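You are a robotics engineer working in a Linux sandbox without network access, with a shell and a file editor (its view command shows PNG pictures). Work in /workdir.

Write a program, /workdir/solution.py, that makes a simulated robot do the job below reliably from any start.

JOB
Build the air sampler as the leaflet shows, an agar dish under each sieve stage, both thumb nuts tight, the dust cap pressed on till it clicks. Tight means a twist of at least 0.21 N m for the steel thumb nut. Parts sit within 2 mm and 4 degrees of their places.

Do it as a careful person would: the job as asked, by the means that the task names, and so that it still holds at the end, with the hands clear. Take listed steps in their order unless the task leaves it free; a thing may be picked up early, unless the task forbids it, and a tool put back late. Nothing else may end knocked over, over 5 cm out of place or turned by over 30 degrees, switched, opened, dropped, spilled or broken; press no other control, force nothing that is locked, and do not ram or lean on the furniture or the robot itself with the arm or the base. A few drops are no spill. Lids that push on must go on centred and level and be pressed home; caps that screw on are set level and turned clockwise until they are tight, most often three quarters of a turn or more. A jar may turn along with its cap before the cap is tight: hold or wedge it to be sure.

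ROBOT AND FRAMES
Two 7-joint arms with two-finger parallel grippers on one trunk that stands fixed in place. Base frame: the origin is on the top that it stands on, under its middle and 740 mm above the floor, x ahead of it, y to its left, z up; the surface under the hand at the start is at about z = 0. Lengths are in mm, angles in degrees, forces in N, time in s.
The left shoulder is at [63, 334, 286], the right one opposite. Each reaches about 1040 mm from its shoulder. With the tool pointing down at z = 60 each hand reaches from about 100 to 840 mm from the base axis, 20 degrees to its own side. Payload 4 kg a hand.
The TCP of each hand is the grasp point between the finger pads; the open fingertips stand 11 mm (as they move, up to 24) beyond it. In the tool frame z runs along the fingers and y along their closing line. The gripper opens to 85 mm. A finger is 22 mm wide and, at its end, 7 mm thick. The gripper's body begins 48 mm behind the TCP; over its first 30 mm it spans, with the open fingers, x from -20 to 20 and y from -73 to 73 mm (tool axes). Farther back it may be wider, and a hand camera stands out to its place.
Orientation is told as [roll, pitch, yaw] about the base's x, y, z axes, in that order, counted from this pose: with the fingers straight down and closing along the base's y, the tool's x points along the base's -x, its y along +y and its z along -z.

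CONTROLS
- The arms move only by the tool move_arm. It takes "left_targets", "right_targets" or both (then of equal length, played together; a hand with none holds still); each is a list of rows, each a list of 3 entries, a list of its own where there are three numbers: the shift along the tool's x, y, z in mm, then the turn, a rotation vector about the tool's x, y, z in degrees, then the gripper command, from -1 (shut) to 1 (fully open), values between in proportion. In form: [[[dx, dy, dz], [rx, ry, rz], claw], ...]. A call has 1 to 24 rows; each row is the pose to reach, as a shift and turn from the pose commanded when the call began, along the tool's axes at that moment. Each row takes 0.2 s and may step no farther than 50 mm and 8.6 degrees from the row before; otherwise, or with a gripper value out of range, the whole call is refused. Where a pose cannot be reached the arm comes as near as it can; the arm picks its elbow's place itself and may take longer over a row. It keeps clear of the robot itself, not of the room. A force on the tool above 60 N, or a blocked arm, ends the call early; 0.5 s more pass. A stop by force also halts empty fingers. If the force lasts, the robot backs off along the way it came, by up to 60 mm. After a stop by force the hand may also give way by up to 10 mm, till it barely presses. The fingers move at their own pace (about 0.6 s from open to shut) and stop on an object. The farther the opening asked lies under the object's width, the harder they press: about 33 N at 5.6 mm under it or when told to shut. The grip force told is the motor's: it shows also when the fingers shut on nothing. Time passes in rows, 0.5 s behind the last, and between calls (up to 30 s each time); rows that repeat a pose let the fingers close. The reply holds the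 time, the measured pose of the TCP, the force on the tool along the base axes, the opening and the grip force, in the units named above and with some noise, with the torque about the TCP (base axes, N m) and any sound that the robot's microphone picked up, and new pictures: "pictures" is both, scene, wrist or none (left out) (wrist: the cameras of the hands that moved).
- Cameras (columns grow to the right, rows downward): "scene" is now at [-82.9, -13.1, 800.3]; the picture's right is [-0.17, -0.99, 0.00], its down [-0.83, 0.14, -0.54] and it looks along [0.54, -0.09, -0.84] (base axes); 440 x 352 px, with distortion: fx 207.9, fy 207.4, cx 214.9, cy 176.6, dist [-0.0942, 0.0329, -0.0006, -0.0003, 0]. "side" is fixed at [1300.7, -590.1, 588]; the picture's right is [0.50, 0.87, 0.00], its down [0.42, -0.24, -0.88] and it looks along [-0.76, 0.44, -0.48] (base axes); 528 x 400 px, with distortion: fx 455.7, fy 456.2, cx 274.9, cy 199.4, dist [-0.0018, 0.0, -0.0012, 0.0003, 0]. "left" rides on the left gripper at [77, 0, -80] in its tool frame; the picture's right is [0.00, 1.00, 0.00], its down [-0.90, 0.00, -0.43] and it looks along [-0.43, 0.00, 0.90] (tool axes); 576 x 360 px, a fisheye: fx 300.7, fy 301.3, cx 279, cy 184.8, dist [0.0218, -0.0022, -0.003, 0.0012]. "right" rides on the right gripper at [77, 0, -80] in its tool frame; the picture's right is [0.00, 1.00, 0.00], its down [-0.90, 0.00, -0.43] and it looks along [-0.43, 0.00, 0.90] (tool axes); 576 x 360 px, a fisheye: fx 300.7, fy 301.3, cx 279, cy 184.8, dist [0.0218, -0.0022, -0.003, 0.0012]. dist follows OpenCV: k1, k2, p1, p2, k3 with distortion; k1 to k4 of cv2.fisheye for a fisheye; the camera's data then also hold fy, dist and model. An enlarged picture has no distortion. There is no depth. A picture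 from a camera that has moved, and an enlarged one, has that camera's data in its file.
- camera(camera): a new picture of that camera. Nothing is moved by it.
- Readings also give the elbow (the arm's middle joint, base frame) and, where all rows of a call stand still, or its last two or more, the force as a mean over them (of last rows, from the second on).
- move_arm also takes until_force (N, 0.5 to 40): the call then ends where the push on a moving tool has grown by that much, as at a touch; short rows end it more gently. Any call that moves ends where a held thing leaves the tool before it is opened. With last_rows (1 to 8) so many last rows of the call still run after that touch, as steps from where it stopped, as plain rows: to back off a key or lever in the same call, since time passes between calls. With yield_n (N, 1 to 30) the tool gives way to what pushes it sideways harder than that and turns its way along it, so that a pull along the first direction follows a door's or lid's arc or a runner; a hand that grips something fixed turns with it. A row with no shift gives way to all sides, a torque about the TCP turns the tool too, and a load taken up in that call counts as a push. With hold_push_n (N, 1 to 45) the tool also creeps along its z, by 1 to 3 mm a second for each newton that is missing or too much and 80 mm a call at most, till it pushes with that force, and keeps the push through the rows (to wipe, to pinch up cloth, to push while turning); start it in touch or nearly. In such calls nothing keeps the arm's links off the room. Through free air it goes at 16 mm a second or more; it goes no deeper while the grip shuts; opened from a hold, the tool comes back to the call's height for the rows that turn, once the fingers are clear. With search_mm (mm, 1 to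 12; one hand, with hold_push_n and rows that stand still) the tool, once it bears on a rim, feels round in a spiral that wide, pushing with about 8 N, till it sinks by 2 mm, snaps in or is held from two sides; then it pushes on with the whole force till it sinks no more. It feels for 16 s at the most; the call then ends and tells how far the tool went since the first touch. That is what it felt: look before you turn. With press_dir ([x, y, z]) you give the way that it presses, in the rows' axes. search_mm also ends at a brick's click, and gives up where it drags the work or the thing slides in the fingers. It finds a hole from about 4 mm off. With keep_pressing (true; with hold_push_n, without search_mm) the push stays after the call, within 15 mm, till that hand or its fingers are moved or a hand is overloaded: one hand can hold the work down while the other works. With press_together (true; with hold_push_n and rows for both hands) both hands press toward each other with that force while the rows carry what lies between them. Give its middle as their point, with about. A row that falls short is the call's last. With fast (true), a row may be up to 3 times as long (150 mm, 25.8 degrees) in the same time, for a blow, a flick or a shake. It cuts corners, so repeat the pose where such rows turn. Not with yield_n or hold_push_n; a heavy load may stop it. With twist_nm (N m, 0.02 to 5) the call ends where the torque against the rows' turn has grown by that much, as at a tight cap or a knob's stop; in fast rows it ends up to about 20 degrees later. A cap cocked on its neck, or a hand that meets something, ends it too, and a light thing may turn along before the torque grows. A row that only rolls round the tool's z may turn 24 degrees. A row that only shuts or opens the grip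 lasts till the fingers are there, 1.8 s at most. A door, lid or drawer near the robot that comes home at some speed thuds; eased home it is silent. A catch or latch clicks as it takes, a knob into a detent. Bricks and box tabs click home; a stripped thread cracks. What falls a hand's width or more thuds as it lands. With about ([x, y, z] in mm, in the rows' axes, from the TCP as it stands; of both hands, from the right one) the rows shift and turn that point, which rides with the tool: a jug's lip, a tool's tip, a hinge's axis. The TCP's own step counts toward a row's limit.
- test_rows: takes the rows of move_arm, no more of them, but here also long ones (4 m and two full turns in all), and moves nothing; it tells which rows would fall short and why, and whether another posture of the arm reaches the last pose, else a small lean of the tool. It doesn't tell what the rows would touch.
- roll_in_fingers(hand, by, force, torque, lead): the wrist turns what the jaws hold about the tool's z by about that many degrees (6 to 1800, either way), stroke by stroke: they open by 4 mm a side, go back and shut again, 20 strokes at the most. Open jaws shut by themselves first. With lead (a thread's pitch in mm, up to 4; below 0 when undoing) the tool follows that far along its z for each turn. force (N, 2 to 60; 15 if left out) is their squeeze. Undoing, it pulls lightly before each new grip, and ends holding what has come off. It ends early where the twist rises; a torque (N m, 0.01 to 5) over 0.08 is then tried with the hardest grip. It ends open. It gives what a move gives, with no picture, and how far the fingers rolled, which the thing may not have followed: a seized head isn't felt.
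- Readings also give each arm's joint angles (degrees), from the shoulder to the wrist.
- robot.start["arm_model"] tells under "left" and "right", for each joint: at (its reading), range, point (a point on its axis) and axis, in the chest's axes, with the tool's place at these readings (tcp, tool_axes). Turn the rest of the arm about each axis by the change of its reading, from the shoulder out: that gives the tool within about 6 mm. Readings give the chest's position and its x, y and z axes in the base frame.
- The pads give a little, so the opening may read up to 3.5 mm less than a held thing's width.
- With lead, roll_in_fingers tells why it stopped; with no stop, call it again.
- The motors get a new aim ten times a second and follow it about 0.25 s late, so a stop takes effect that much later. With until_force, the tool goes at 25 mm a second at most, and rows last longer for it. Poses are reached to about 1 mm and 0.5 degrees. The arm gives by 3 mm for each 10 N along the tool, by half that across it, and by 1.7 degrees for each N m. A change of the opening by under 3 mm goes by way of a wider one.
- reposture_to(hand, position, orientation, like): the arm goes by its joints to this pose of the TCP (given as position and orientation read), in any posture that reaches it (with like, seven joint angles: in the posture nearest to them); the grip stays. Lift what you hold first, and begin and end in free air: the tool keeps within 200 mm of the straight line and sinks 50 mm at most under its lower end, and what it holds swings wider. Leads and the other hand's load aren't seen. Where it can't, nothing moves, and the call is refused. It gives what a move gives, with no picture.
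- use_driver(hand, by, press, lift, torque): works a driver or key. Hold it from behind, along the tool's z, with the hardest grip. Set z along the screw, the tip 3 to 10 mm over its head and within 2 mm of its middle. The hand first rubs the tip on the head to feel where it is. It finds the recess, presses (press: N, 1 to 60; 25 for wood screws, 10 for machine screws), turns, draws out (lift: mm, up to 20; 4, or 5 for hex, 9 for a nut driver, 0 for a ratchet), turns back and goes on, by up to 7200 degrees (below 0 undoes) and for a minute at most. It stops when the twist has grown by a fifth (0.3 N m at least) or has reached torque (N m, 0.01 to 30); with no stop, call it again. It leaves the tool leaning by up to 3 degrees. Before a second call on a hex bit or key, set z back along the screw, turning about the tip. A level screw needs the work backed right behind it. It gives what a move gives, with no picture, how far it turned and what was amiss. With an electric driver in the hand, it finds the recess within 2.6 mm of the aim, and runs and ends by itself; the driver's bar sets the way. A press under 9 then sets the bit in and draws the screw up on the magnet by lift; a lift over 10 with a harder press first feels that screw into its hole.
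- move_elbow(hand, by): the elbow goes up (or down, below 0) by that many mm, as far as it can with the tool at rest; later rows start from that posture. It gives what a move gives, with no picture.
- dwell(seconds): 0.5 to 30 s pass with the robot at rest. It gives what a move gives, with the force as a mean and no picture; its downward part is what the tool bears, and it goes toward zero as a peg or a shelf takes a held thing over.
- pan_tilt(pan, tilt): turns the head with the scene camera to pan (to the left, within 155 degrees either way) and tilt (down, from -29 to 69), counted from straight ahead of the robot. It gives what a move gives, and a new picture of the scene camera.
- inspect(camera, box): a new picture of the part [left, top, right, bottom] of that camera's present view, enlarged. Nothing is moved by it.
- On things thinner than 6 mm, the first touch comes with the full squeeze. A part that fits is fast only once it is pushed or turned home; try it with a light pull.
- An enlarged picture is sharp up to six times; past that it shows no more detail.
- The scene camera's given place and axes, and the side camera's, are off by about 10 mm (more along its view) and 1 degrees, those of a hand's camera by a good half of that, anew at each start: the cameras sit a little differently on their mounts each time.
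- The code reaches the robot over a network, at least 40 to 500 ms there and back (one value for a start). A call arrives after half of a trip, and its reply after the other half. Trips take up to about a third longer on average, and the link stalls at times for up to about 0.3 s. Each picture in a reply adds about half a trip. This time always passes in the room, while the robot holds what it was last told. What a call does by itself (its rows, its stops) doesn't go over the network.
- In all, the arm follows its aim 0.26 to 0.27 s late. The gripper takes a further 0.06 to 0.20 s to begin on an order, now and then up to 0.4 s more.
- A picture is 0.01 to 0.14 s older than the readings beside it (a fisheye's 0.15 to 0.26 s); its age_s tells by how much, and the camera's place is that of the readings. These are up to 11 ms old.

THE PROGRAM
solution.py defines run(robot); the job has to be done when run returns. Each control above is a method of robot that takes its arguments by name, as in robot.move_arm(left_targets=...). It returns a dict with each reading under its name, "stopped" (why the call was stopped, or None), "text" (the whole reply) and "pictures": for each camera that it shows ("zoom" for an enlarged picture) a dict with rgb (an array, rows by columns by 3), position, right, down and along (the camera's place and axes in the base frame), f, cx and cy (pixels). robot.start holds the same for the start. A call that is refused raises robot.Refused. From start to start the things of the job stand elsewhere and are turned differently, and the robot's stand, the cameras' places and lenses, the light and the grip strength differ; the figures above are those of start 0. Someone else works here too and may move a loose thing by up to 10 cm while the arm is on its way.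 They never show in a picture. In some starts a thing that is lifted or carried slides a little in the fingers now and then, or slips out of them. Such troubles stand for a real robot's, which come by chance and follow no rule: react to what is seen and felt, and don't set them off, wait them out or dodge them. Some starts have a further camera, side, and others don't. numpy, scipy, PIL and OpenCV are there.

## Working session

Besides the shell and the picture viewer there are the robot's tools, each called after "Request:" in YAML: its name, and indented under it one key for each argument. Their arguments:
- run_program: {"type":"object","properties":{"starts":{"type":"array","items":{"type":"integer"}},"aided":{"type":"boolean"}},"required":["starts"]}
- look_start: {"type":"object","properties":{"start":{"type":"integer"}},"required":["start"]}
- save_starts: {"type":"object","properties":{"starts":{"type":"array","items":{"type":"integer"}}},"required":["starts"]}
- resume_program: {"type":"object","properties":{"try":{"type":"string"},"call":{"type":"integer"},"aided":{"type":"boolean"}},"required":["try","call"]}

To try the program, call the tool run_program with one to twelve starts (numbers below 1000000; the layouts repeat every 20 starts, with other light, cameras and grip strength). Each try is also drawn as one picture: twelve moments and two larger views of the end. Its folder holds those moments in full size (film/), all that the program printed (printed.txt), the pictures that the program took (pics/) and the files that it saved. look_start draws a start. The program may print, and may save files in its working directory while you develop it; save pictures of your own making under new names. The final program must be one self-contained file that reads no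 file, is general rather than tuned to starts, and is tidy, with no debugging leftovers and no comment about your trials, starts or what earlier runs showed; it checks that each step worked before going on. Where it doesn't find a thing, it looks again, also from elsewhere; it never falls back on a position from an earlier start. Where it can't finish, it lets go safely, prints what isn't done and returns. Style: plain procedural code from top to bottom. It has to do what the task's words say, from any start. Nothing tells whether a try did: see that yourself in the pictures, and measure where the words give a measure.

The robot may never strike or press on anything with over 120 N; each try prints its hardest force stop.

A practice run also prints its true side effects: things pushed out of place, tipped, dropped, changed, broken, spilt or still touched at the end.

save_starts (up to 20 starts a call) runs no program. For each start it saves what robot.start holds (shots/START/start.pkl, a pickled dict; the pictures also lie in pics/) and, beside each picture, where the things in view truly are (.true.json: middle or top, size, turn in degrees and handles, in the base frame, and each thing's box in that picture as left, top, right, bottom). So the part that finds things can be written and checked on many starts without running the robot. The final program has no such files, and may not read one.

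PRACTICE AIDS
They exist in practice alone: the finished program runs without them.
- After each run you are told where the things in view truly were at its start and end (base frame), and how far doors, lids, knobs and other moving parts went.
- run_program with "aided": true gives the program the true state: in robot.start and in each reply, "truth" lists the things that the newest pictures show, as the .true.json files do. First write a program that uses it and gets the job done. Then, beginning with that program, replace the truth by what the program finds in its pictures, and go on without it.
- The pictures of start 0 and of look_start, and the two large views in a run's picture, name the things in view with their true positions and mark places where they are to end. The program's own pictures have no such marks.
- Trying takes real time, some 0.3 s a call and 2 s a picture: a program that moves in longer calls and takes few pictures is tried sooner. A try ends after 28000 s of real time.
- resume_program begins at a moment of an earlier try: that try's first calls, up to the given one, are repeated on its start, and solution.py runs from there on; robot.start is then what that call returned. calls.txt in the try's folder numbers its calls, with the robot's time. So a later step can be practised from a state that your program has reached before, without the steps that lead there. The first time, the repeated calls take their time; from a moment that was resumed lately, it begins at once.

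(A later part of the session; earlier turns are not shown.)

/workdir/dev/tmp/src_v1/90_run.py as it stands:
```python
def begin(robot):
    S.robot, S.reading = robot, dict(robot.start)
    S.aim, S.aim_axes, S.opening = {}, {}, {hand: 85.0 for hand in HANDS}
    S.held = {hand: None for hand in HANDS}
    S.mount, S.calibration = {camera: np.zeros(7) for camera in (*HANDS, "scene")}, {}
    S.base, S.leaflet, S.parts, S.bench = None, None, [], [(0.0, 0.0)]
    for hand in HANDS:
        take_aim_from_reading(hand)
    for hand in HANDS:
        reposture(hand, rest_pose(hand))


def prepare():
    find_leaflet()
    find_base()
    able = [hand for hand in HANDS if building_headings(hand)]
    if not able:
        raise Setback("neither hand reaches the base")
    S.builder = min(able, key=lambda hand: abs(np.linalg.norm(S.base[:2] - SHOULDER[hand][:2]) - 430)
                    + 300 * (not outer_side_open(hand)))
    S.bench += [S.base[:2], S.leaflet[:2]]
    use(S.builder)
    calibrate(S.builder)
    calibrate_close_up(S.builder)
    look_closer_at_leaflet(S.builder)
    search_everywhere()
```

```bash
cd /workdir/dev; cat src/50_stock.py src/60_handle.py
```

```text
# ---------------------------------------------------------------- taking stock

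def use(hand):
    """Gets the other arm out of this one's way."""
    for other in HANDS:
        if other != hand:
            park(other)


def hidden(view, point, things):
    sight = eye(view) - point
    ray = point + np.arange(2.0, min(np.linalg.norm(sight) - 60, 300), 4.0)[:, None] * sight / np.linalg.norm(sight)
    return distances(ray, np.array(things)).min() < 0


def top_of(thing):
    return placed(UP[:3] * KINDS[thing.kind].height, thing.place)


def loose_parts():
    return [part for part in S.parts if not part.fitted]


def on_bench(part):
    return part.place[2] == 0


def doubtful(part):
    return part.score < KINDS[part.kind].least + 0.08


def overlap(one, other):
    """Whether two things would stand in one another."""
    return any(distances(top_of(a)[None] * [1, 1, 0], np.array(part_obstacles(b))).min() < 0.6 * KINDS[a.kind].radius
               for a, b in ((one, other), (other, one)))


def parts_in(view, centre, half):
    """The parts that the view shows on the bench; of two claims on one spot the stronger stands."""
    fixed = obstacles(view.camera, loose_parts())
    claims = [seen for kind in KINDS for seen in sightings(view, kind, centre, half, 3 if kind == "yoke" else 7)
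              if seen.score > KINDS[kind].least and not hidden(view, top_of(seen), fixed)
              and distances(top_of(seen)[None], fixed).min() > 0.3 * KINDS[kind].radius]
    kept = []
    for seen in sorted(claims, key=lambda claim: KINDS[claim.kind].least - claim.score):
        if not any(overlap(seen, other) or hidden(view, top_of(seen), part_obstacles(other))
                   or hidden(view, top_of(other), part_obstacles(seen)) for other in kept):
            kept.append(seen)
    return kept


def take_stock(hand, centre, radius):
    """Takes a picture round the centre and brings the list of loose parts up to date with it.

    Only a close picture can tell that a part is gone, or overrule a clearer sighting.
    """
    centre = np.r_[centre[:2], 0.0]
    view = zoom(hand, centre, radius)
    close, unseen = radius < 160, loose_parts()
    for seen in parts_in(view, centre, radius):
        rivals = [part for part in loose_parts() if overlap(part, seen)]
        unseen = [part for part in unseen if not overlap(part, seen)]
        if close or all(part.score < seen.score for part in rivals):
            for part in rivals:
                forget(part)
            part = next((part for part in rivals if part.name == seen.name), SimpleNamespace(fitted=False, failures=0))
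            part.kind, part.name, part.place, part.score = seen.kind, seen.name, seen.place, seen.score
            S.parts.append(part)
            if not doubtful(part):
                S.bench.append(part.place[:2])
    for part in unseen if close else []:
        top = top_of(part)
        in_view = (np.abs(top - centre)[:2].max() < radius - 5 and inside(view, project(view, top), 50)
                   and not behind_fingers(view, top[None])[0] and not hidden(view, top, obstacles(hand, [part])))
        if in_view and support(view, part.kind, part.place) < 0.7 * KINDS[part.kind].least:
            forget(part)


def known(part):
    return any(other is part for other in S.parts)


def forget(part):
    S.parts = [other for other in S.parts if other is not part]


def lose_track(part):
    """Has the next recovery look for the part round where it was last."""
    forget(part)
    S.stray = part


def missing():
    names = [part.name for part in S.parts + [held.part for held in S.held.values() if held]]
    return [name for name in sorted(set(STEPS)) if names.count(name) < STEPS.count(name)]


def bench_spots(hand, around, shift=0.0):
    """The middles of the pictures that cover this hand's side of the bench, the nearest first."""
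    spots = [np.array([x + shift, SIDE[hand] * (y + shift), 0.0]) for x in (40, 360, 680, 980) for y in (90, 400)]
    return sorted(spots, key=lambda spot: np.linalg.norm(spot[:2] - around[:2]))


def find_leaflet():
    height, width = np.shape(S.lens["scene"]["rgb"])[:2]
    best = (0.0, None)
    for pan, tilt in ((0, 69), (0, 45), (50, 60), (-50, 60), (140, 69), (-140, 69)):
        note(S.robot.pan_tilt(pan=pan, tilt=tilt))
        best = max(best, leaflet_in(enlarge("scene", (0, 0, width, height))), key=lambda found: found[0])
        if best[0] > 0.25:
            break
    if best[0] < 0.15:
        raise Setback("the leaflet is nowhere to be seen")
    S.leaflet = best[1]


def look_closer_at_leaflet(hand):
    middle = S.leaflet[:3] + 80 * compass(S.leaflet[3] + 90) + 160 * UP[:3]
    if np.linalg.norm(middle - S.base[:3]) < 420 and middle[0] > 0 and go_and_view(hand, middle, (380, 460)):
        score, place = leaflet_in(zoom(hand, middle, 260))
        if score > 0.25 and np.linalg.norm(place[:2] - S.leaflet[:2]) < 60:
            S.leaflet = place


def base_in(view, centre, half):
    """The base's place as this view alone tells it, or None."""
    def fitted_base(place):
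        changes = changes_along((ALONG_X, 7, 1), (ALONG_Y, 7, 1), (towards_eye(view, place), 24, 3), (ABOUT_Z, 1.5, 0.75))
        return refine([view], "base", best_of(view, "base", place, changes), (3, 3, 8, 1, 1, 1), (2.5, 1.5, 1.0))

    for place in likely_places(view, "base", centre, half, 3):
        if not hidden(view, place[:3], leaflet_obstacles()):
            place = fitted_base(fitted_base(place))
            if support(view, "base", place) > 0.63:
                return place
    return None


def find_base():
    for shift in (0.0, -150.0):
        for hand in reversed(HANDS):
            use(hand)
            for spot in bench_spots(hand, np.array([380.0, 0.0]), shift):
                if go_and_view(hand, spot, (480, 600, 720)):
                    place = base_in(zoom(hand, spot, 300), spot, 300)
                    if place is not None:
                        S.base = place_at(*place[:2], yaw=place[3])
                        return
    raise Setback("the sampler's base is nowhere to be seen")


def adjust_camera(hand, matches):
    """Solves for the camera's mount and the base's place from the edges matched in several views."""
    expected = np.r_[np.zeros(7), S.base[:2], 0.0, S.base[3]]
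    spread = np.array([8, 8, 8, 1, 1, 1, 0.3, 30, 30, 0.05, 5])

    def residuals(values):
        gaps = [misfit(match, place_at(*values[7:]), values[:7]) for match in matches]
        return np.concatenate(gaps + [(values - expected) / spread])

    def rough(values):
        return np.sign(residuals(values)) * np.sqrt(np.expm1(np.minimum(residuals(values) ** 2, 50)))

    values = np.r_[S.mount[hand], S.base[:4]]
    for function in (rough, residuals):
        values = least_squares(function, values, x_scale=spread, max_nfev=40).x
    S.mount[hand], S.base = values[:7], place_at(*values[7:])


def calibrate(hand):
    """Finds how the hand's camera sits on its mount, by looking at the base from several sides."""
    outward, views, matches = bearing(S.base[:3] - SHOULDER[hand]), [], []
    for turn, lean, aside, span in ((-115, 0, 0, 330), (-40, 25, 120, 400), (-40, 25, -120, 400),
                                    (20, 0, 0, 330), (50, 40, 0, 400), (115, 0, 0, 330)):
        target = S.base[:3] + aside * compass(outward + turn + 90)
        if go_and_view(hand, target, (span, span + 70, span + 140), outward + turn, lean):
            view = zoom(hand, S.base, 135)
            place = base_in(view, S.base, 35)
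            if place is not None:
                place[3] = S.base[3] + wrap(2 * (place[3] - S.base[3])) / 2
                views.append(view)
                matches.append(edge_matches(view, "base", place, 1.0))
    if len(views) < 4:
        raise Setback(f"the {hand} camera does not see the base from enough sides")
    adjust_camera(hand, matches)
    for window in (2.5, 1.2):
        S.calibration[hand] = [edge_matches(view, "base", S.base, window) for view in views]
        adjust_camera(hand, S.calibration[hand])


def calibrate_close_up(hand):
    """Adds views of the base's ring from where the parts will be held."""
    matches = S.calibration[hand]
    for heading in building_headings(hand)[::-1]:
        travel(hand, np.r_[S.base[:2], 72.0, heading, 0.0], 66.0)
        view = zoom(hand, S.base[:3] + (SEAT_Z + SPIGOT) * UP[:3], 42)
        place = fit(view, "seat", S.base, 5.0, 6.0)
        if support(view, "seat", place) > 0.4:
            matches.append(edge_matches(view, "seat", place, 0.4))
    adjust_camera(hand, matches)


def search(hand, shift=0.0):
    """Looks over the hand's side of the bench until no part is missing."""
    use(hand)
    if hand not in S.calibration:
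        base = S.base
        try:
            calibrate(hand)
        finally:
            S.base = base
    for spot in bench_spots(hand, S.base, shift):
        if missing() and go_and_view(hand, spot, (450, 560, 700)):
            take_stock(hand, spot, 290)


def search_everywhere(name=None):
    """Searches with both hands, and again from elsewhere, until the named part (or every part) is known."""
    rounds = product((0.0, -160.0, 80.0), sorted(HANDS, key=lambda hand: hand != S.builder))
    for shift, hand in sorted(rounds, key=lambda turn: not outer_side_open(turn[1])):
        if missing() if name is None else name in missing():
            try:
                search(hand, shift)
            except Setback as setback:
                print(setback)


def search_near(hand, place):
    """Looks for a missing part round the place where it was last, closely at first."""
    spot = np.r_[place[:2], 0.0]
    for radius, ranges in ((150, (260, 320, 380)), (290, (450, 560, 700))):
        if missing() and go_and_view(hand, spot, ranges):
            take_stock(hand, spot, radius)


def fallen_in(views, part, reach):
    """The place of a fallen part in two views: at any height below where it was last, upright or a little tipped."""
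    kind, things = KINDS[part.kind], obstacles(views[0].camera, [part])
    twins = [other.place for other in S.parts if other.name == part.name]

    def plausible(view, place):
        under, top = distances(np.array([place[:3], placed(kind.height * UP[:3], place)]), things).min(1)
        borne = min(place[2], under - max(kind.radius, kind.half_length)) < 6
        new = all(np.linalg.norm(place[:3] - twin[:3]) > 18 for twin in twins)
        return borne and top > -2 and place[2] > -4 and new and name_by_looks(view, part.kind, place) == part.name

    places = []
    for view, other in (views, views[::-1]):
        claims = [place for z in np.arange(0.1, part.place[2] + 8, 8)
                  for place in likely_places(view, part.kind, np.r_[part.place[:2], z], reach, 3) if plausible(view, place)]
        claims.sort(key=lambda place: -support(view, part.kind, place))
        places += [fit_freely(view, other, part.kind, place) for place in claims[:4]]
    scores = [plausible(views[0], place) * np.mean([support(view, part.kind, place) for view in views]) for place in places]
    return places[np.argmax(scores)] if max(scores, default=0) > kind.least + 0.05 else None


def find_stray():
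    """Looks from two sides for the part that has fallen: right under where it was, lower down, then farther afield."""
    part = S.stray
    hand = min(S.calibration, key=lambda hand: np.linalg.norm(S.aim[hand][:3] - part.place[:3]))
    outward, size = bearing(part.place[:3] - SHOULDER[hand]), max(KINDS[part.kind].half_length, 30.0)
    use(hand)
    for z in sorted({max(part.place[2] - 25, 0.0), 0.0}, reverse=True):
        spot = np.r_[part.place[:2], z]
        views = [zoom(hand, spot, 70 + size) for turn in (-65, 65)
                 if go_and_view(hand, spot, (240, 290, 350), outward + turn)]
        place = fallen_in(views, part, 80.0) if len(views) == 2 else None
        if place is not None:
            flat = place[2] < 2.5 and np.hypot(*place[4:]) < 4
            part.place, S.stray = place_at(*place[:2], yaw=place[3]) if flat else place, None
            S.parts.append(part)
            return
    S.stray = None
    search_near(hand, part.place)


# ---------------------------------------------------------------- picking up

def backed_off(poses, distance):
    return poses - distance * np.concatenate([tool_axes(poses)[..., 2], 0 * poses[..., :2]], -1)


def foot_of(part):
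    """Where the part would stand if it were set upright about the height at which the pads take it."""
    taken = (KINDS[part.kind].grip + 6) * UP[:3]
    return placed(taken, part.place) - taken


def grasp_poses(part, headings, lean, cramped=False):
    """Poses with the pads on the part's axis and the fingers' lowest corner at its gripping height."""
    kind, side = KINDS[part.kind], -1 if lean < 0 else 1
    grip = max(kind.grip, min(PLATE_TOP + 2, kind.height - 5)) if cramped else kind.grip
    poses = np.c_[np.zeros((len(headings), 3)), headings, np.full(len(headings), lean)]
    axes = tool_axes(poses)
    corner = foot_of(part) + grip * UP[:3] - side * 11 * max(1 - abs(lean) / 45, 0) ** 2 * compass(poses[:, 3])
    poses[:, :3] = corner + side * 11 * axes[..., 0] - fingertip(kind.width) * axes[..., 2]
    return poses


def grasps(hand, part, lean, skew=0, cramped=False):
    """Clear grasps of the part with this lean, the roomiest first.

    Skew turns the fingers off the yoke's length. A cramped grasp takes the part high up, with little room to spare.
    """
    kind, things = KINDS[part.kind], obstacles(hand, [part], other_parked=True)
    headings = np.arange(0.0, 360, 5 if cramped else 10)
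    if kind.half_length:
        headings = part.place[3] + np.unique([skew, -skew, 180 + skew, 180 - skew])
    width = kind.width / np.cos(np.radians(skew)) + 22 * np.tan(np.radians(skew))
    found = []
    for pose in grasp_poses(part, headings, lean, cramped):
        way = np.array([backed_off(pose, distance) for distance in (0, 20, 45, 80, LOOK_BACK)] + [pose + 45 * UP])
        arm = posture(hand, way)
        if not arm.good.all():
            continue
        for spare in (8, 5) if cramped else (16, 8):
            gap = min(clearance(hand, way, width + spare, things).min(), clearance(hand, way[4:5], 85.0, things)[0])
            if gap > (0.5 if cramped else 4):
                found.append(SimpleNamespace(hand=hand, pose=pose, opening=width + spare, skew=skew, cramped=cramped,
                                             merit=min(gap, 25) + spare - 0.06 * arm.turned[0] * (not cramped)))
                break
    return sorted(found, key=lambda grasp: -grasp.merit)


def grasp_choices(part):
    """Grasps by preference: upright by the building hand, else leaning as little as may be."""
    skews = (0, 15, 30, 42) if KINDS[part.kind].half_length else (0,)
    leans = (0, 8, -8, 16, -16, 24, -24, 32, -32, 40, 48, 55)

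    def effort(option):
        hand, lean, skew, cramped = option
        return abs(lean) + skew + 100 * cramped + (0 if hand == S.builder else 10 if outer_side_open(hand) else 200)

    for hand, lean, skew, cramped in sorted(product(HANDS, leans, skews, (False, True)), key=effort):
        yield from grasps(hand, part, lean, skew, cramped)[:3]


def approach(part):
    """Brings a hand to where it looks down its fingers at the part, and gives the grasp."""
    for grasp in islice(grasp_choices(part), 9):
        if grasp.hand not in S.calibration:
            search(grasp.hand)
        use(grasp.hand)
        try:
            travel(grasp.hand, backed_off(grasp.pose, LOOK_BACK), 85.0)
            return grasp
        except Blocked:
            continue
    if doubtful(part):
        forget(part)
    raise Setback(f"the {part.name} cannot be reached")


def close_up(hand, kind, place):
    size = KINDS[kind]
    return zoom(hand, place[:3] + size.height / 2 * UP[:3], max(size.radius, size.half_length, size.height / 2) + 14)


def locate(hand, part, reach):
    """Measures the part's place in a close picture. Tells whether it is within reach of where it was thought."""
    view = close_up(hand, part.kind, part.place)
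    place = fit(view, part.kind, part.place, reach, turn=4.0 * (part.kind in OBLONGS))
    found = support(view, part.kind, place) > CLEAR_SUPPORT
    if found:
        part.place = place
    return found


def pick_up(part):
    """Takes the part off the bench and gives the grasp by which it is held."""
    grasp, kind = approach(part), KINDS[part.kind]
    hand, heading, lean = grasp.hand, grasp.pose[3], grasp.pose[4]
    if on_bench(part):
        take_stock(hand, part.place, 125)
    if not known(part):
        search_near(hand, part.place)
        raise Setback(f"the {part.name} is not where it was")
    choices = [choice for choice in grasps(hand, part, lean, grasp.skew, grasp.cramped)
               if abs(wrap(choice.pose[3] - heading)) < 25]
    if not choices:
        raise Setback(f"the {part.name} needs another grasp")
    grasp, yaw = choices[0], part.place[3]
    glide(hand, backed_off(grasp.pose, 34 if part.kind != "cone" else 40), grasp.opening)
    if not locate(hand, part, 6):
        if not on_bench(part):
            lose_track(part)
        raise Setback(f"the {part.name} is not where it was")
    heading = grasp.pose[3] + (wrap(2 * (part.place[3] - yaw)) / 2 if kind.half_length else 0)
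    pose = grasp_poses(part, [heading], lean, grasp.cramped)[0]
    settle(hand, backed_off(pose, kind.height - kind.grip + 6), 1.2)
    if feel_along(hand, pose, 7.0, 3.0):
        raise Setback(f"the fingers met something on the way to the {part.name}")
    width = set_fingers(hand, 0.0)[hand + "_gripper_width"]
    if not -4 < width - kind.width < (12 if grasp.skew else 2):
        raise Setback(f"the fingers closed to {width:.0f} mm on the {part.name}")
    hold_as_placed(hand, part, place_at(*foot_of(part), heading))
    S.held[hand].origin[1] = 0.0
    forget(part)
    glide(hand, pose + 30 * UP, speed=12.0)
    return grasp


# ---------------------------------------------------------------- putting down

def look_at_load(hand):
    """Measures how the part sits between the fingers. It is taken to have slid or tipped only if that fits clearly better."""
    kind, expected = S.held[hand].part.kind, held_place(hand)
    view, turn = close_up(hand, kind, expected), 3.0 * (kind in OBLONGS)
    tip = tipping(kind, measured(hand)[1][:, 1])
    place = fit(view, kind, expected, 2.5, turn=turn)
    place = better_of(view, kind, place, fit(view, kind, expected - 2 * ALONG_Z, 6.0, 6.0, turn / 3))
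    if support(view, kind, place) < CLEAR_SUPPORT + 0.1:
        place = better_of(view, kind, place, fit(view, kind, expected - 2 * ALONG_Z, 5.0, 6.0, tip=tip))
    hold_as_placed(hand, S.held[hand].part, place)


def better_of(view, kind, plain, other):
    return other if support(view, kind, other) > support(view, kind, plain) + 0.04 else plain


def carry_pose(held, spot, heading):
    """The pose that holds the part upright with its underside at the spot."""
    upright = held.axes[:, 2]
    lean = np.degrees(np.arctan2(upright[0], -upright[2]))
    pose = np.r_[0.0, 0.0, 0.0, heading, lean if abs(lean) > 1.0 else 0.0]
    pose[:3] = spot[:3] - tool_axes(pose) @ held.origin
    return pose


def release(hand, z):
    """Lets go of the part, which stands at this height, and lifts the fingers off it."""
    part, place = S.held[hand].part, held_place(hand)
    part.place, S.held[hand] = place_at(*place[:2], z, place[3]), None
    S.parts.append(part)
    set_fingers(hand, S.reading[hand + "_gripper_width"] + 14)
    glide(hand, S.aim[hand] + 38 * UP, speed=15.0)


def free_spots(hand):
    """Poses that put the held part on a free piece of bench where the building hand can take it upright."""
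    held, things = S.held[hand], obstacles(hand)
    kind = KINDS[held.part.kind]
    spots = lattice((-100, -600, 0), (900, 600, 0), 25)[:, :3]
    spots = spots[Delaunay(np.array(S.bench)).find_simplex(spots[:, :2]) >= 0]
    room = distances(spots + 5 * UP[:3], things).min(1) - max(kind.radius, kind.half_length)
    costs = (0.15 * np.abs(np.linalg.norm(spots - SHOULDER[S.builder] * [1, 1, 0], axis=1) - 430)
             + 0.03 * np.linalg.norm(spots - S.aim[hand][:3], axis=1) - np.minimum(room, 55))
    offered = []
    for spot in spots[np.argsort(costs)][room[np.argsort(costs)] > 8][:150]:
        if any(np.linalg.norm(spot - other) < 60 for other in offered):
            continue
        for turn in (0, 30, -30, 60, -60, 90, -90):
            pose = carry_pose(held, spot, bearing(spot - SHOULDER[hand]) + turn)
            way = np.array([pose, pose + 60 * UP])
            there = SimpleNamespace(kind=held.part.kind, place=place_at(*spot, pose[3]))
            if (posture(hand, way).good.all() and clearance(hand, way, kind.width + 14, things, held).min() > 10
                    and grasps(S.builder, there, 0)):
                offered.append(spot)
                yield spot, pose[3]
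                break


def set_aside(hand):
    """Puts the held part down on a free piece of bench or, with no way to one, on what is right below it."""
    for spot, heading in islice(free_spots(hand), 5):
        try:
            travel(hand, carry_pose(S.held[hand], spot + 16 * UP[:3], heading))
        except Blocked:
            continue
        feel_along(hand, carry_pose(S.held[hand], spot - 8 * UP[:3], heading), 3.0, 2.0)
        release(hand, 0.0)
        return
    part = S.held[hand].part
    feel_along(hand, S.aim[hand] - (held_place(hand)[2] + 8) * UP, 3.0, 2.0)
    release(hand, held_place(hand)[2])
    lose_track(part)
    raise Setback(f"there is no free spot for the {part.name}")
```

```bash
cd /workdir/dev; cat src/70_build.py src/90_run.py; cat hooks.py t_5.py
```

```text
# ---------------------------------------------------------------- building

def building_headings(hand):
    """The headings in which the hand fits down between the tie rods, the easiest first."""
    headings = S.base[3] + np.array([40.0, -40.0, 140.0, -140.0])
    arms = [posture(hand, np.array([np.r_[S.base[:2], z, heading, 0] for z in (50, 150, 250)])) for heading in headings]
    return [headings[i] for i in np.argsort([arm.turned[0] for arm in arms]) if arms[i].good.all()]


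def fitted(kind):
    return [part for part in S.parts if part.fitted and part.kind == kind]


def seat_for(kind):
    """Where the next part of this kind belongs, how far above that it first meets something, and the hand's heading."""
    hand, stages = S.builder, fitted("stage")
    below = stages[-1].place if stages else S.base
    heading = building_headings(hand)[0]
    if kind in ("dish", "stage", "cone"):
        centre = below[:2] + np.clip(S.base[:2] - below[:2], -0.5, 0.5)
        return np.r_[centre, SEAT_Z + STAGE_PITCH * len(stages)], 5.0 if kind == "dish" else 13.0, heading
    cone = fitted("cone")[0]
    along = min((S.base[3], S.base[3] + 180), key=lambda turn: posture(hand, np.r_[S.base[:2], 190, turn, 0]).turned)
    if kind == "yoke":
        return np.r_[(cone.place[:2] + S.base[:2]) / 2, COLLAR_Z], 26.0, along
    if kind == "nut":
        rod = rod_places()[len(fitted("nut"))]
        return np.r_[rod[:2], NUT_Z], 9.0, bearing(rod - SHOULDER[hand]) + 100
    return np.r_[cone.place[:2], cone.place[2] + KINDS["cone"].height - 12], 12.0, heading


def in_place(part):
    """Whether the part sits level in its place; a nut or the cap need only rest there, to be turned or pressed home."""
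    kind, (seat, entry, heading) = KINDS[part.kind], seat_for(part.kind)
    above = part.place[2] - seat[2] - (entry if part.kind in ("nut", "cap") else 0)
    askew = abs(wrap(2 * (part.place[3] - heading))) / 2 if kind.half_length else 0
    return (np.linalg.norm(part.place[:2] - seat[:2]) < 2.5 and part.place[2] > seat[2] - 2.5 and above < 1.5
            and askew < 4 and kind.radius * np.radians(np.hypot(*part.place[4:])) < 1.3)


def ease_off(hand):
    """Takes the push off what the hand bears on: the arm gives by 0.3 mm for each newton."""
    take_aim_from_reading(hand)
    for _ in range(3):
        push = S.reading[hand + "_contact_force"][2]
        if abs(push) > 3.0:
            follow(hand, [S.aim[hand] + 0.3 * push * UP] * 2)
            take_aim_from_reading(hand)


def line_up(hand, seat, entry, heading):
    """Holds the part just over where it first meets something, and gives the pose that has it on its seat."""
    look_at_load(hand)
    pose = carry_pose(S.held[hand], seat, heading)
    settle(hand, pose + (entry + 2.5) * UP)
    return pose


def lower_onto(hand, seat, pose):
    """Lowers the held part onto its seat, feeling round for it if need be. Tells whether it got there.

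    The yoke may bind on the studs while it is held, and slides home once it is let go.
    """
    def seated():
        return held_place(hand)[2] - seat[2] < (8.0 if S.held[hand].part.kind == "yoke" else 1.3)

    push = np.clip(0.4 * S.reading[hand + "_gripper_force"], 5.0, 9.0)
    feel_along(hand, pose - 6 * UP, push, 1.0)
    if not seated():
        follow(hand, [S.aim[hand]] * 4, hold_push_n=push, search_mm=4.0)
    home = seated()
    ease_off(hand)
    return home


def turned_clockwise(pose, angles):
    return pose - np.asarray(angles, float)[..., None] * [0.0, 0.0, 0.0, 1.0, 0.0]


def start_thread(hand, seat, pose):
    """Sets the held nut on its stud and turns it under a light push. Tells whether it then holds against a pull."""
    if not feel_along(hand, pose + 3 * UP, 4.0, 0.7):
        return False
    for half in np.split(turned_clockwise(S.aim[hand], np.linspace(7.5, 210, 28)), 2):
        if follow(hand, half, hold_push_n=4.0, twist_nm=0.15)["stopped"]:
            break
    ease_off(hand)
    holds = feel_along(hand, S.aim[hand] + 11 * UP, 4.0, 0.5)
    ease_off(hand)
    return holds


def press_on(hand, seat, pose):
    """Presses the held cap onto the inlet, no harder than the grip bears. Tells whether it went down on it."""
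    S.clicked = False
    feel_along(hand, pose - 9 * UP, 17.0, 1.2)
    home = held_place(hand)[2] - seat[2] < 1.5
    ease_off(hand)
    return home


def put_in_place(hand):
    """Fits the held part, lets go of it, and looks whether it sits where it should."""
    part = S.held[hand].part
    seat, entry, heading = seat_for(part.kind)
    fit_on = {"nut": start_thread, "cap": press_on}.get(part.kind, lower_onto)
    for _ in range(3):
        travel(hand, carry_pose(S.held[hand], seat + (entry + 12) * UP[:3], heading))
        if fit_on(hand, seat, line_up(hand, seat, entry, heading)):
            break
        glide(hand, S.aim[hand] + (seat[2] + entry + 12 - held_place(hand)[2]) * UP, speed=8.0)
    else:
        raise Setback(f"the {part.name} does not go into its place")
    if part.kind == "nut":
        release(hand, held_place(hand)[2])
    else:
        release(hand, seat[2])
        if not (locate(hand, part, 4) and in_place(part)):
            lose_track(part)
            raise Setback(f"the {part.name} is not in its place")
    part.fitted = True


def choose(name):
    """The loose part of this name to take next: a surely seen one near the base that has given no trouble."""
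    if name not in [part.name for part in loose_parts()]:
        search_everywhere(name)
    parts = [part for part in loose_parts() if part.name == name]
    if not parts:
        raise Setback(f"no {name} is to be seen")
    return min(parts, key=lambda part: np.linalg.norm(part.place[:2] - S.base[:2]) + 200 * part.failures
               + 600 * doubtful(part) + 5000 * on_bench(part))


def fetch_and_fit(name):
    """Takes a part to its place. One that the building hand cannot take squarely is first put where it can."""
    part = choose(name)
    part.failures += 1
    if in_place(part):
        part.fitted = True
        return
    for _ in range(4):
        level = on_bench(part)
        grasp = pick_up(part)
        if level and grasp.hand == S.builder and grasp.pose[4] == 0 and not grasp.cramped:
            put_in_place(grasp.hand)
            return
        set_aside(grasp.hand)
    raise Setback(f"the {name} cannot be taken upright")


def press_top(hand, part, force):
    """Presses on a fitted part with the shut fingers, and notes how high it stands."""
    reach = KINDS[part.kind].height + fingertip(0.0)
    top = np.r_[part.place[:2], part.place[2] + reach, bearing(part.place[:3] - SHOULDER[hand]), 0.0]
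    travel(hand, top + 20 * UP)
    set_fingers(hand, 0.0)
    if not feel_along(hand, top - 18 * UP, force, 1.2):
        raise Setback(f"the {part.name} is not where it was fitted")
    ease_off(hand)
    part.place[2] = measured(hand)[0][2] - reach
    glide(hand, S.aim[hand] + 25 * UP, speed=10.0)


def tighten(hand, pose):
    """Turns the nut between the fingers on in small steps, and gives the greatest twist that it bore."""
    twist = 0.0
    for angle in np.arange(3.0, 61, 3):
        twist = max(twist, follow(hand, [turned_clockwise(pose, angle)] * 2)[hand + "_torque"][2])
        if twist > FIRM_TWIST:
            break
    return twist


def screw_home(index):
    """Runs a nut down its stud stroke by stroke, tightens it, and feels whether it sits on the yoke.

    Fingers that slip on the knurl before the twist is firm still take the nut a little farther with each stroke.
    """
    hand, nut, rod = S.builder, fitted("nut")[index], rod_places()[index]
    low = SimpleNamespace(kind="nut", place=place_at(*rod[:2], NUT_Z + 1.5))
    pose, opening = grasp_poses(low, [bearing(rod - SHOULDER[hand]) + 75], 0)[0], KINDS["nut"].width + 11
    travel(hand, pose + 30 * UP, opening)
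    settle(hand, pose + 22 * UP, 0.8)
    if feel_along(hand, pose, 7.0, 3.0):
        raise Setback("the fingers met something on the way to the nut")
    twists, seated = [0.0], nut.place[2] < NUT_Z + 1.5
    for stroke in range(30):
        glide(hand, pose)
        if abs(set_fingers(hand, 0.0)[hand + "_gripper_width"] - KINDS["nut"].width) > 4:
            raise Setback("the nut is not between the fingers")
        if seated:
            twists.append(tighten(hand, pose))
            seated = twists[-1] > SEATED_TWIST
        else:
            reply = follow(hand, turned_clockwise(pose, np.linspace(0, 150, 21)), twist_nm=SEATED_TWIST)
            seated = bool(reply["stopped"]) or stroke > 14
        set_fingers(hand, opening)
        if max(twists) > FIRM_TWIST or sum(twist > TIGHT_TWIST for twist in twists) >= 5:
            break
    glide(hand, S.aim[hand] + 32 * UP, speed=12.0)
    press_top(hand, nut, 3.0)
    if max(twists) <= TIGHT_TWIST or nut.place[2] > NUT_Z + 1.5:
        raise Setback("the nut is not tight on the yoke")


def press_home():
    """Presses harder on the cap if it has not clicked yet."""
    if not S.clicked:
        press_top(S.builder, fitted("cap")[0], 35.0)
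    if not S.clicked:
        raise Setback("the cap has not clicked")


# ---------------------------------------------------------------- recovering

def withdraw(hand):
    """Frees the hand from whatever its fingers stand round or on."""
    take_aim_from_reading(hand)
    if clearance(hand, S.aim[hand][None], 85.0, obstacles(hand))[0] < 15:
        if S.held[hand] is None:
            set_fingers(hand, max(S.opening[hand], S.reading[hand + "_gripper_width"] + 10))
        glide(hand, backed_off(S.aim[hand], 45), speed=10.0)


def recover():
    """After a setback: frees the hands, puts down what they hold, and finds what has fallen."""
    for hand in HANDS:
        withdraw(hand)
        if S.held[hand] is not None:
            set_aside(hand)
    if S.stray is not None:
        find_stray()


def persist(step, *arguments, attempts=8):
    """Carries out a step, starting afresh after each setback."""
    for attempt in range(attempts):
        try:
            if attempt:
                recover()
            return step(*arguments)
        except (Setback, S.robot.Refused) as setback:
            print(setback)
    raise Setback("giving up")


# ---------------------------------------------------------------- the job

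def begin(robot):
    S.robot, S.reading = robot, dict(robot.start)
    S.lens = robot.start["pictures"]
    S.aim, S.aim_axes, S.rests, S.opening = {}, {}, {}, {hand: 85.0 for hand in HANDS}
    S.held, S.stray, S.clicked = {hand: None for hand in HANDS}, None, False
    S.mount, S.calibration = {camera: np.zeros(7) for camera in (*HANDS, "scene")}, {}
    S.base, S.leaflet, S.parts, S.bench = None, None, [], [(0.0, 0.0)]
    for hand in HANDS:
        take_aim_from_reading(hand)


def raise_arms():
    for hand in HANDS:
        reposture(hand, rest_pose(hand))


def choose_builder():
    able = [hand for hand in HANDS if building_headings(hand)]
    if not able:
        raise Setback("neither hand reaches the base")
    S.builder = min(able, key=lambda hand: abs(np.linalg.norm(S.base[:2] - SHOULDER[hand][:2]) - 430)
                    + 300 * (not outer_side_open(hand)))
    S.bench += [S.base[:2], S.leaflet[:2]]


def prepare():
    """Finds the leaflet, the base and the parts, and calibrates the building hand's camera."""
    for step in (raise_arms, find_leaflet, find_base, choose_builder):
        persist(step, attempts=2)
    for step in (use, calibrate, calibrate_close_up, look_closer_at_leaflet):
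        persist(step, S.builder, attempts=3)
    search_everywhere()


def clear_hands():
    recover()
    for hand in HANDS:
        park(hand)


def run(robot):
    begin(robot)
    work = [(f"fit the {name}", fetch_and_fit, name) for name in STEPS[:-1]]
    work += [(f"tighten nut {index + 1}", screw_home, index) for index in (0, 1, 0)]
    work += [("fit the cap", fetch_and_fit, "cap"), ("press the cap till it clicks", press_home)]
    try:
        prepare()
        while work:
            persist(*work[0][1:])
            work.pop(0)
    except Setback:
        print("Not done:", ", ".join(step[0] for step in work))
    try:
        persist(clear_hands, attempts=3)
    except Setback:
        print("Not done: park the hands")


# ---- development hooks
import pickle,time,traceback,functools,os
np.set_printoptions(suppress=True,linewidth=220,precision=2)
LOG=[]; CALLS=[]; cv2.setNumThreads(1)
class Spy:
    def __init__(s,r): s.r=r; s.start=r.start; s.Refused=r.Refused; s.n=0; s.truth=[]; s.drop_in=None
    def __getattr__(s,k):
        f=getattr(s.r,k)
        def g(**a):
            cut=False
            if k=='move_arm' and s.drop_in is not None:
                key=[x for x in a if 'targets' in x][0]; rows=a[key]
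                if s.drop_in<len(rows):
                    rows=(rows+[rows[-1]]*5)[:min(24,s.drop_in+5)]; a[key]=[[r[0],r[1],min(1,r[2]+.45) if i>=s.drop_in else r[2]] for i,r in enumerate(rows)]; cut=True; s.drop_in=None
                else: s.drop_in-=len(rows)
            o=f(**a); s.n+=1
            if cut: o['stopped']='EMULATED: the held thing left the tool'
            CALLS.append((s.n,k,a,{x:y for x,y in o.items() if x not in('pictures','text','truth')}))
            if o.get('truth'): s.truth=o['truth']; watch(s)
            if k in('roll_in_fingers','move_elbow','dwell') or o.get('stopped') or any(x in a for x in('until_force','hold_push_n','twist_nm')) or o.get('heard'):
                h=a.get('hand') or ('left' if 'left_targets' in a else 'right')
                extra={x:y for x,y in o.items() if not x.startswith(('left','right','chest','head','stopped')) and x not in('pictures','text','truth','time_s','stopped')}
                print(f"   #{s.n} t{o.get('time_s')} {k}",{x:y for x,y in a.items() if 'targets' not in x},'stop:',(o.get('stopped') or '')[:75],'p',o.get(h+'_position'),'F',o.get(h+'_contact_force'),'T',o.get(h+'_torque'),'w',o.get(h+'_gripper_width'),extra or '')
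            return o
        return g
SEEN={}
def watch(s):
    if not hasattr(S,'held'): return
    for t in s.truth:
        c=np.array(t['centre']); L=SEEN.setdefault(t['name'],[]); many=5 if 'dish' in t['name'] else 2 if 'nut' in t['name'] else 1
        if any(np.linalg.norm(c-a)<2.5 and abs(t.get('tilt',0)-b)<4 for a,b in L): continue
        if any(S.held[h] is not None and np.linalg.norm(measured(h)[0]-c)<60 for h in HANDS): continue
        near_base=S.base is not None and np.linalg.norm(c[:2]-S.base[:2])<70 and t.get('tilt',0)<3
        mine=any(np.linalg.norm(p.place[:2]-c[:2])<6 for p in S.parts) and t.get('tilt',0)<3
        rest=abs(c[2]-t["size"][2]/2)<1.6 or t.get("tilt",0)>5
        if len(L)>=many and not mine and rest: print(f'   #{s.n} TRUTH NEW',t['name'],t['centre'],'tilt',t.get('tilt'))
        L.append((c,t.get('tilt',0)))
def true_near(kind,p):
    T=[t for t in S.robot.truth if kind in t['name']]
    if not T: return None
    t=min(T,key=lambda t:np.linalg.norm(np.array(t['centre'])-p[:3])); return np.r_[np.array(t['centre'])-[0,0,KINDS[kind].height/2]-p[:3],wrap(2*(t['yaw']-p[3]))/2 if kind=='yoke' else 0]
def hook(name,after):
    f=globals()[name]
    @functools.wraps(f)
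    def g(*a,**k):
        o=f(*a,**k)
        try: after(o,*a,**k)
        except Exception as e: print('HOOK FAILED',name,repr(e))
        return o
    globals()[name]=g
def say(*a): print(f"#{S.robot.n} t{S.reading['time_s']:.0f}",*a)
def _zoom(o,hand,target,radius):
    o.n=S.robot.n; LAST[0]=o
    LOG.append(dict(n=o.n,view={k:(cv2.imencode('.png',v.astype('u1'))[1] if k=='rgb' else v) for k,v in vars(o).items()},target=np.array(target),radius=radius,mount=S.mount[hand].copy(),base=None if S.base is None else S.base.copy(),why=traceback.extract_stack()[-3].name,truth=S.robot.truth))
LAST=[None]
hook('zoom',_zoom)
hook('find_leaflet',lambda o:say('leaflet',S.leaflet[[0,1,3]]))
hook('look_closer_at_leaflet',lambda o,h:say('leaflet',S.leaflet[[0,1,3]]))
hook('find_base',lambda o:say('base',S.base[:4]))
hook('calibrate',lambda o,h:say('calib',h,len(S.calibration[h]),S.mount[h],S.base[:4]))
hook('calibrate_close_up',lambda o,h:say('calib2',h,len(S.calibration[h]),S.mount[h],S.base[:4]))
hook('take_stock',lambda o,h,c,r:say('stock',h,c[:2].round(),r,len(S.parts),'missing',missing() if r>130 else ''))
hook('approach',lambda o,p:say('APPROACH',p.name,o.hand,o.pose.round(),'open',round(o.opening),'skew',o.skew,'CRAMPED'*o.cramped,'merit',round(o.merit,1)))
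def _loc(o,h,p,r):
    LOG[-1].update(kind=p.kind,place=p.place.copy(),ok=o); say('locate',p.name,o,p.place[:4],'sup',round(support(LAST[0],p.kind,p.place),2),'true-',true_near(p.kind,p.place))
hook('locate',_loc)
def _load(o,h):
    hd=S.held[h]; pl=held_place(h); LOG[-1].update(kind=hd.part.kind,place=pl); say('load',hd.origin,'up',np.degrees(hd.axes[:2,2]),'sup',round(support(LAST[0],hd.part.kind,pl),2),'true-',true_near(hd.part.kind,pl))
hook('look_at_load',_load)
hook('pick_up',lambda o,p:say('picked',S.held[o.hand].origin,'w',S.reading[o.hand+'_gripper_width'],'f',S.reading[o.hand+'_gripper_force']))
hook('settle',lambda o,h,p,*a:say('settle err',np.r_[(measured_pose(h)-p)[:3],wrap((measured_pose(h)-p)[3:])]))
hook('start_thread',lambda o,h,seat,*a:say('thread',o,'off',(held_place(h)[:3]-seat)))
hook('press_on',lambda o,h,seat,*a:say('pressed',o,S.clicked,'off',(held_place(h)[:3]-seat)))
hook('press_top',lambda o,h,p,f:say('top',p.name,p.place[:3],'clicked',S.clicked))
hook('fetch_and_fit',lambda o,n:checkpoint(n))
hook('prepare',lambda o:checkpoint('prepared'))
_recover=recover
def recover():
    if S.base is not None: checkpoint('RECOVER')
    _recover()
hook('lower_onto',lambda o,h,seat,*a:say('lowered',o,'off',(held_place(h)[:3]-seat),'seat',seat))
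def checkpoint(tag):
    d={k:v for k,v in vars(S).items() if k!='robot'}
    d['calibration']={h:[] for h in d['calibration']}
    pickle.dump((d,S.robot.n),open(f'cp_{S.robot.n}.pkl','wb')); say('CHECKPOINT',tag)
def restore(robot,run,n):
    d,k=pickle.load(open(f'/workdir/runs/{run}/cp_{n}.pkl','rb')); vars(S).update(d); S.robot=Spy(robot); S.robot.n=k; note(robot.start); [take_aim_from_reading(h) for h in HANDS]
def dump():
    import resource
    pickle.dump(LOG,open('log.pkl','wb')); pickle.dump(CALLS,open('calls.pkl','wb')); print('cpu',round(time.process_time()),'rss',resource.getrusage(resource.RUSAGE_SELF).ru_maxrss//1024,' '*2000)
def _fallen(o,views,part,reach):
    LOG[-1].update(kind=part.kind,place=o); say('FALLEN',part.name,'guess',part.place[:3].round(),'found',o,'true-',None if o is None else true_near(part.kind,o))
hook('fallen_in',_fallen)
hook('tighten',lambda o,h,p:say('TIGHTEN',round(o,2),'turned',wrap(p[3]-S.aim[h][3]).round(),'grip',S.reading[h+'_gripper_force'],'el',np.linalg.norm(posture(h,p).elbow-S.reading[h+'_elbow']).round()))
hook('reposture',lambda o,h,p:S.base is not None and say('UNFLIP',h,p.round(),S.reading[h+'_joint angles']))
_tighten=tighten
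def tighten(h,p):
    o=_tighten(h,p); S.robot.camera(camera=h); t=[t for t in S.robot.truth if 'nut' in t['name'] and np.linalg.norm(np.array(t['centre'][:2])-p[:2])<10]
    say('nutyaw',t and t[0]['yaw']); return o
_run=run
def run(robot):
    try: _run(Spy(robot))
    except Exception: traceback.print_exc(file=__import__('sys').stdout)
    say('END'); dump()
```

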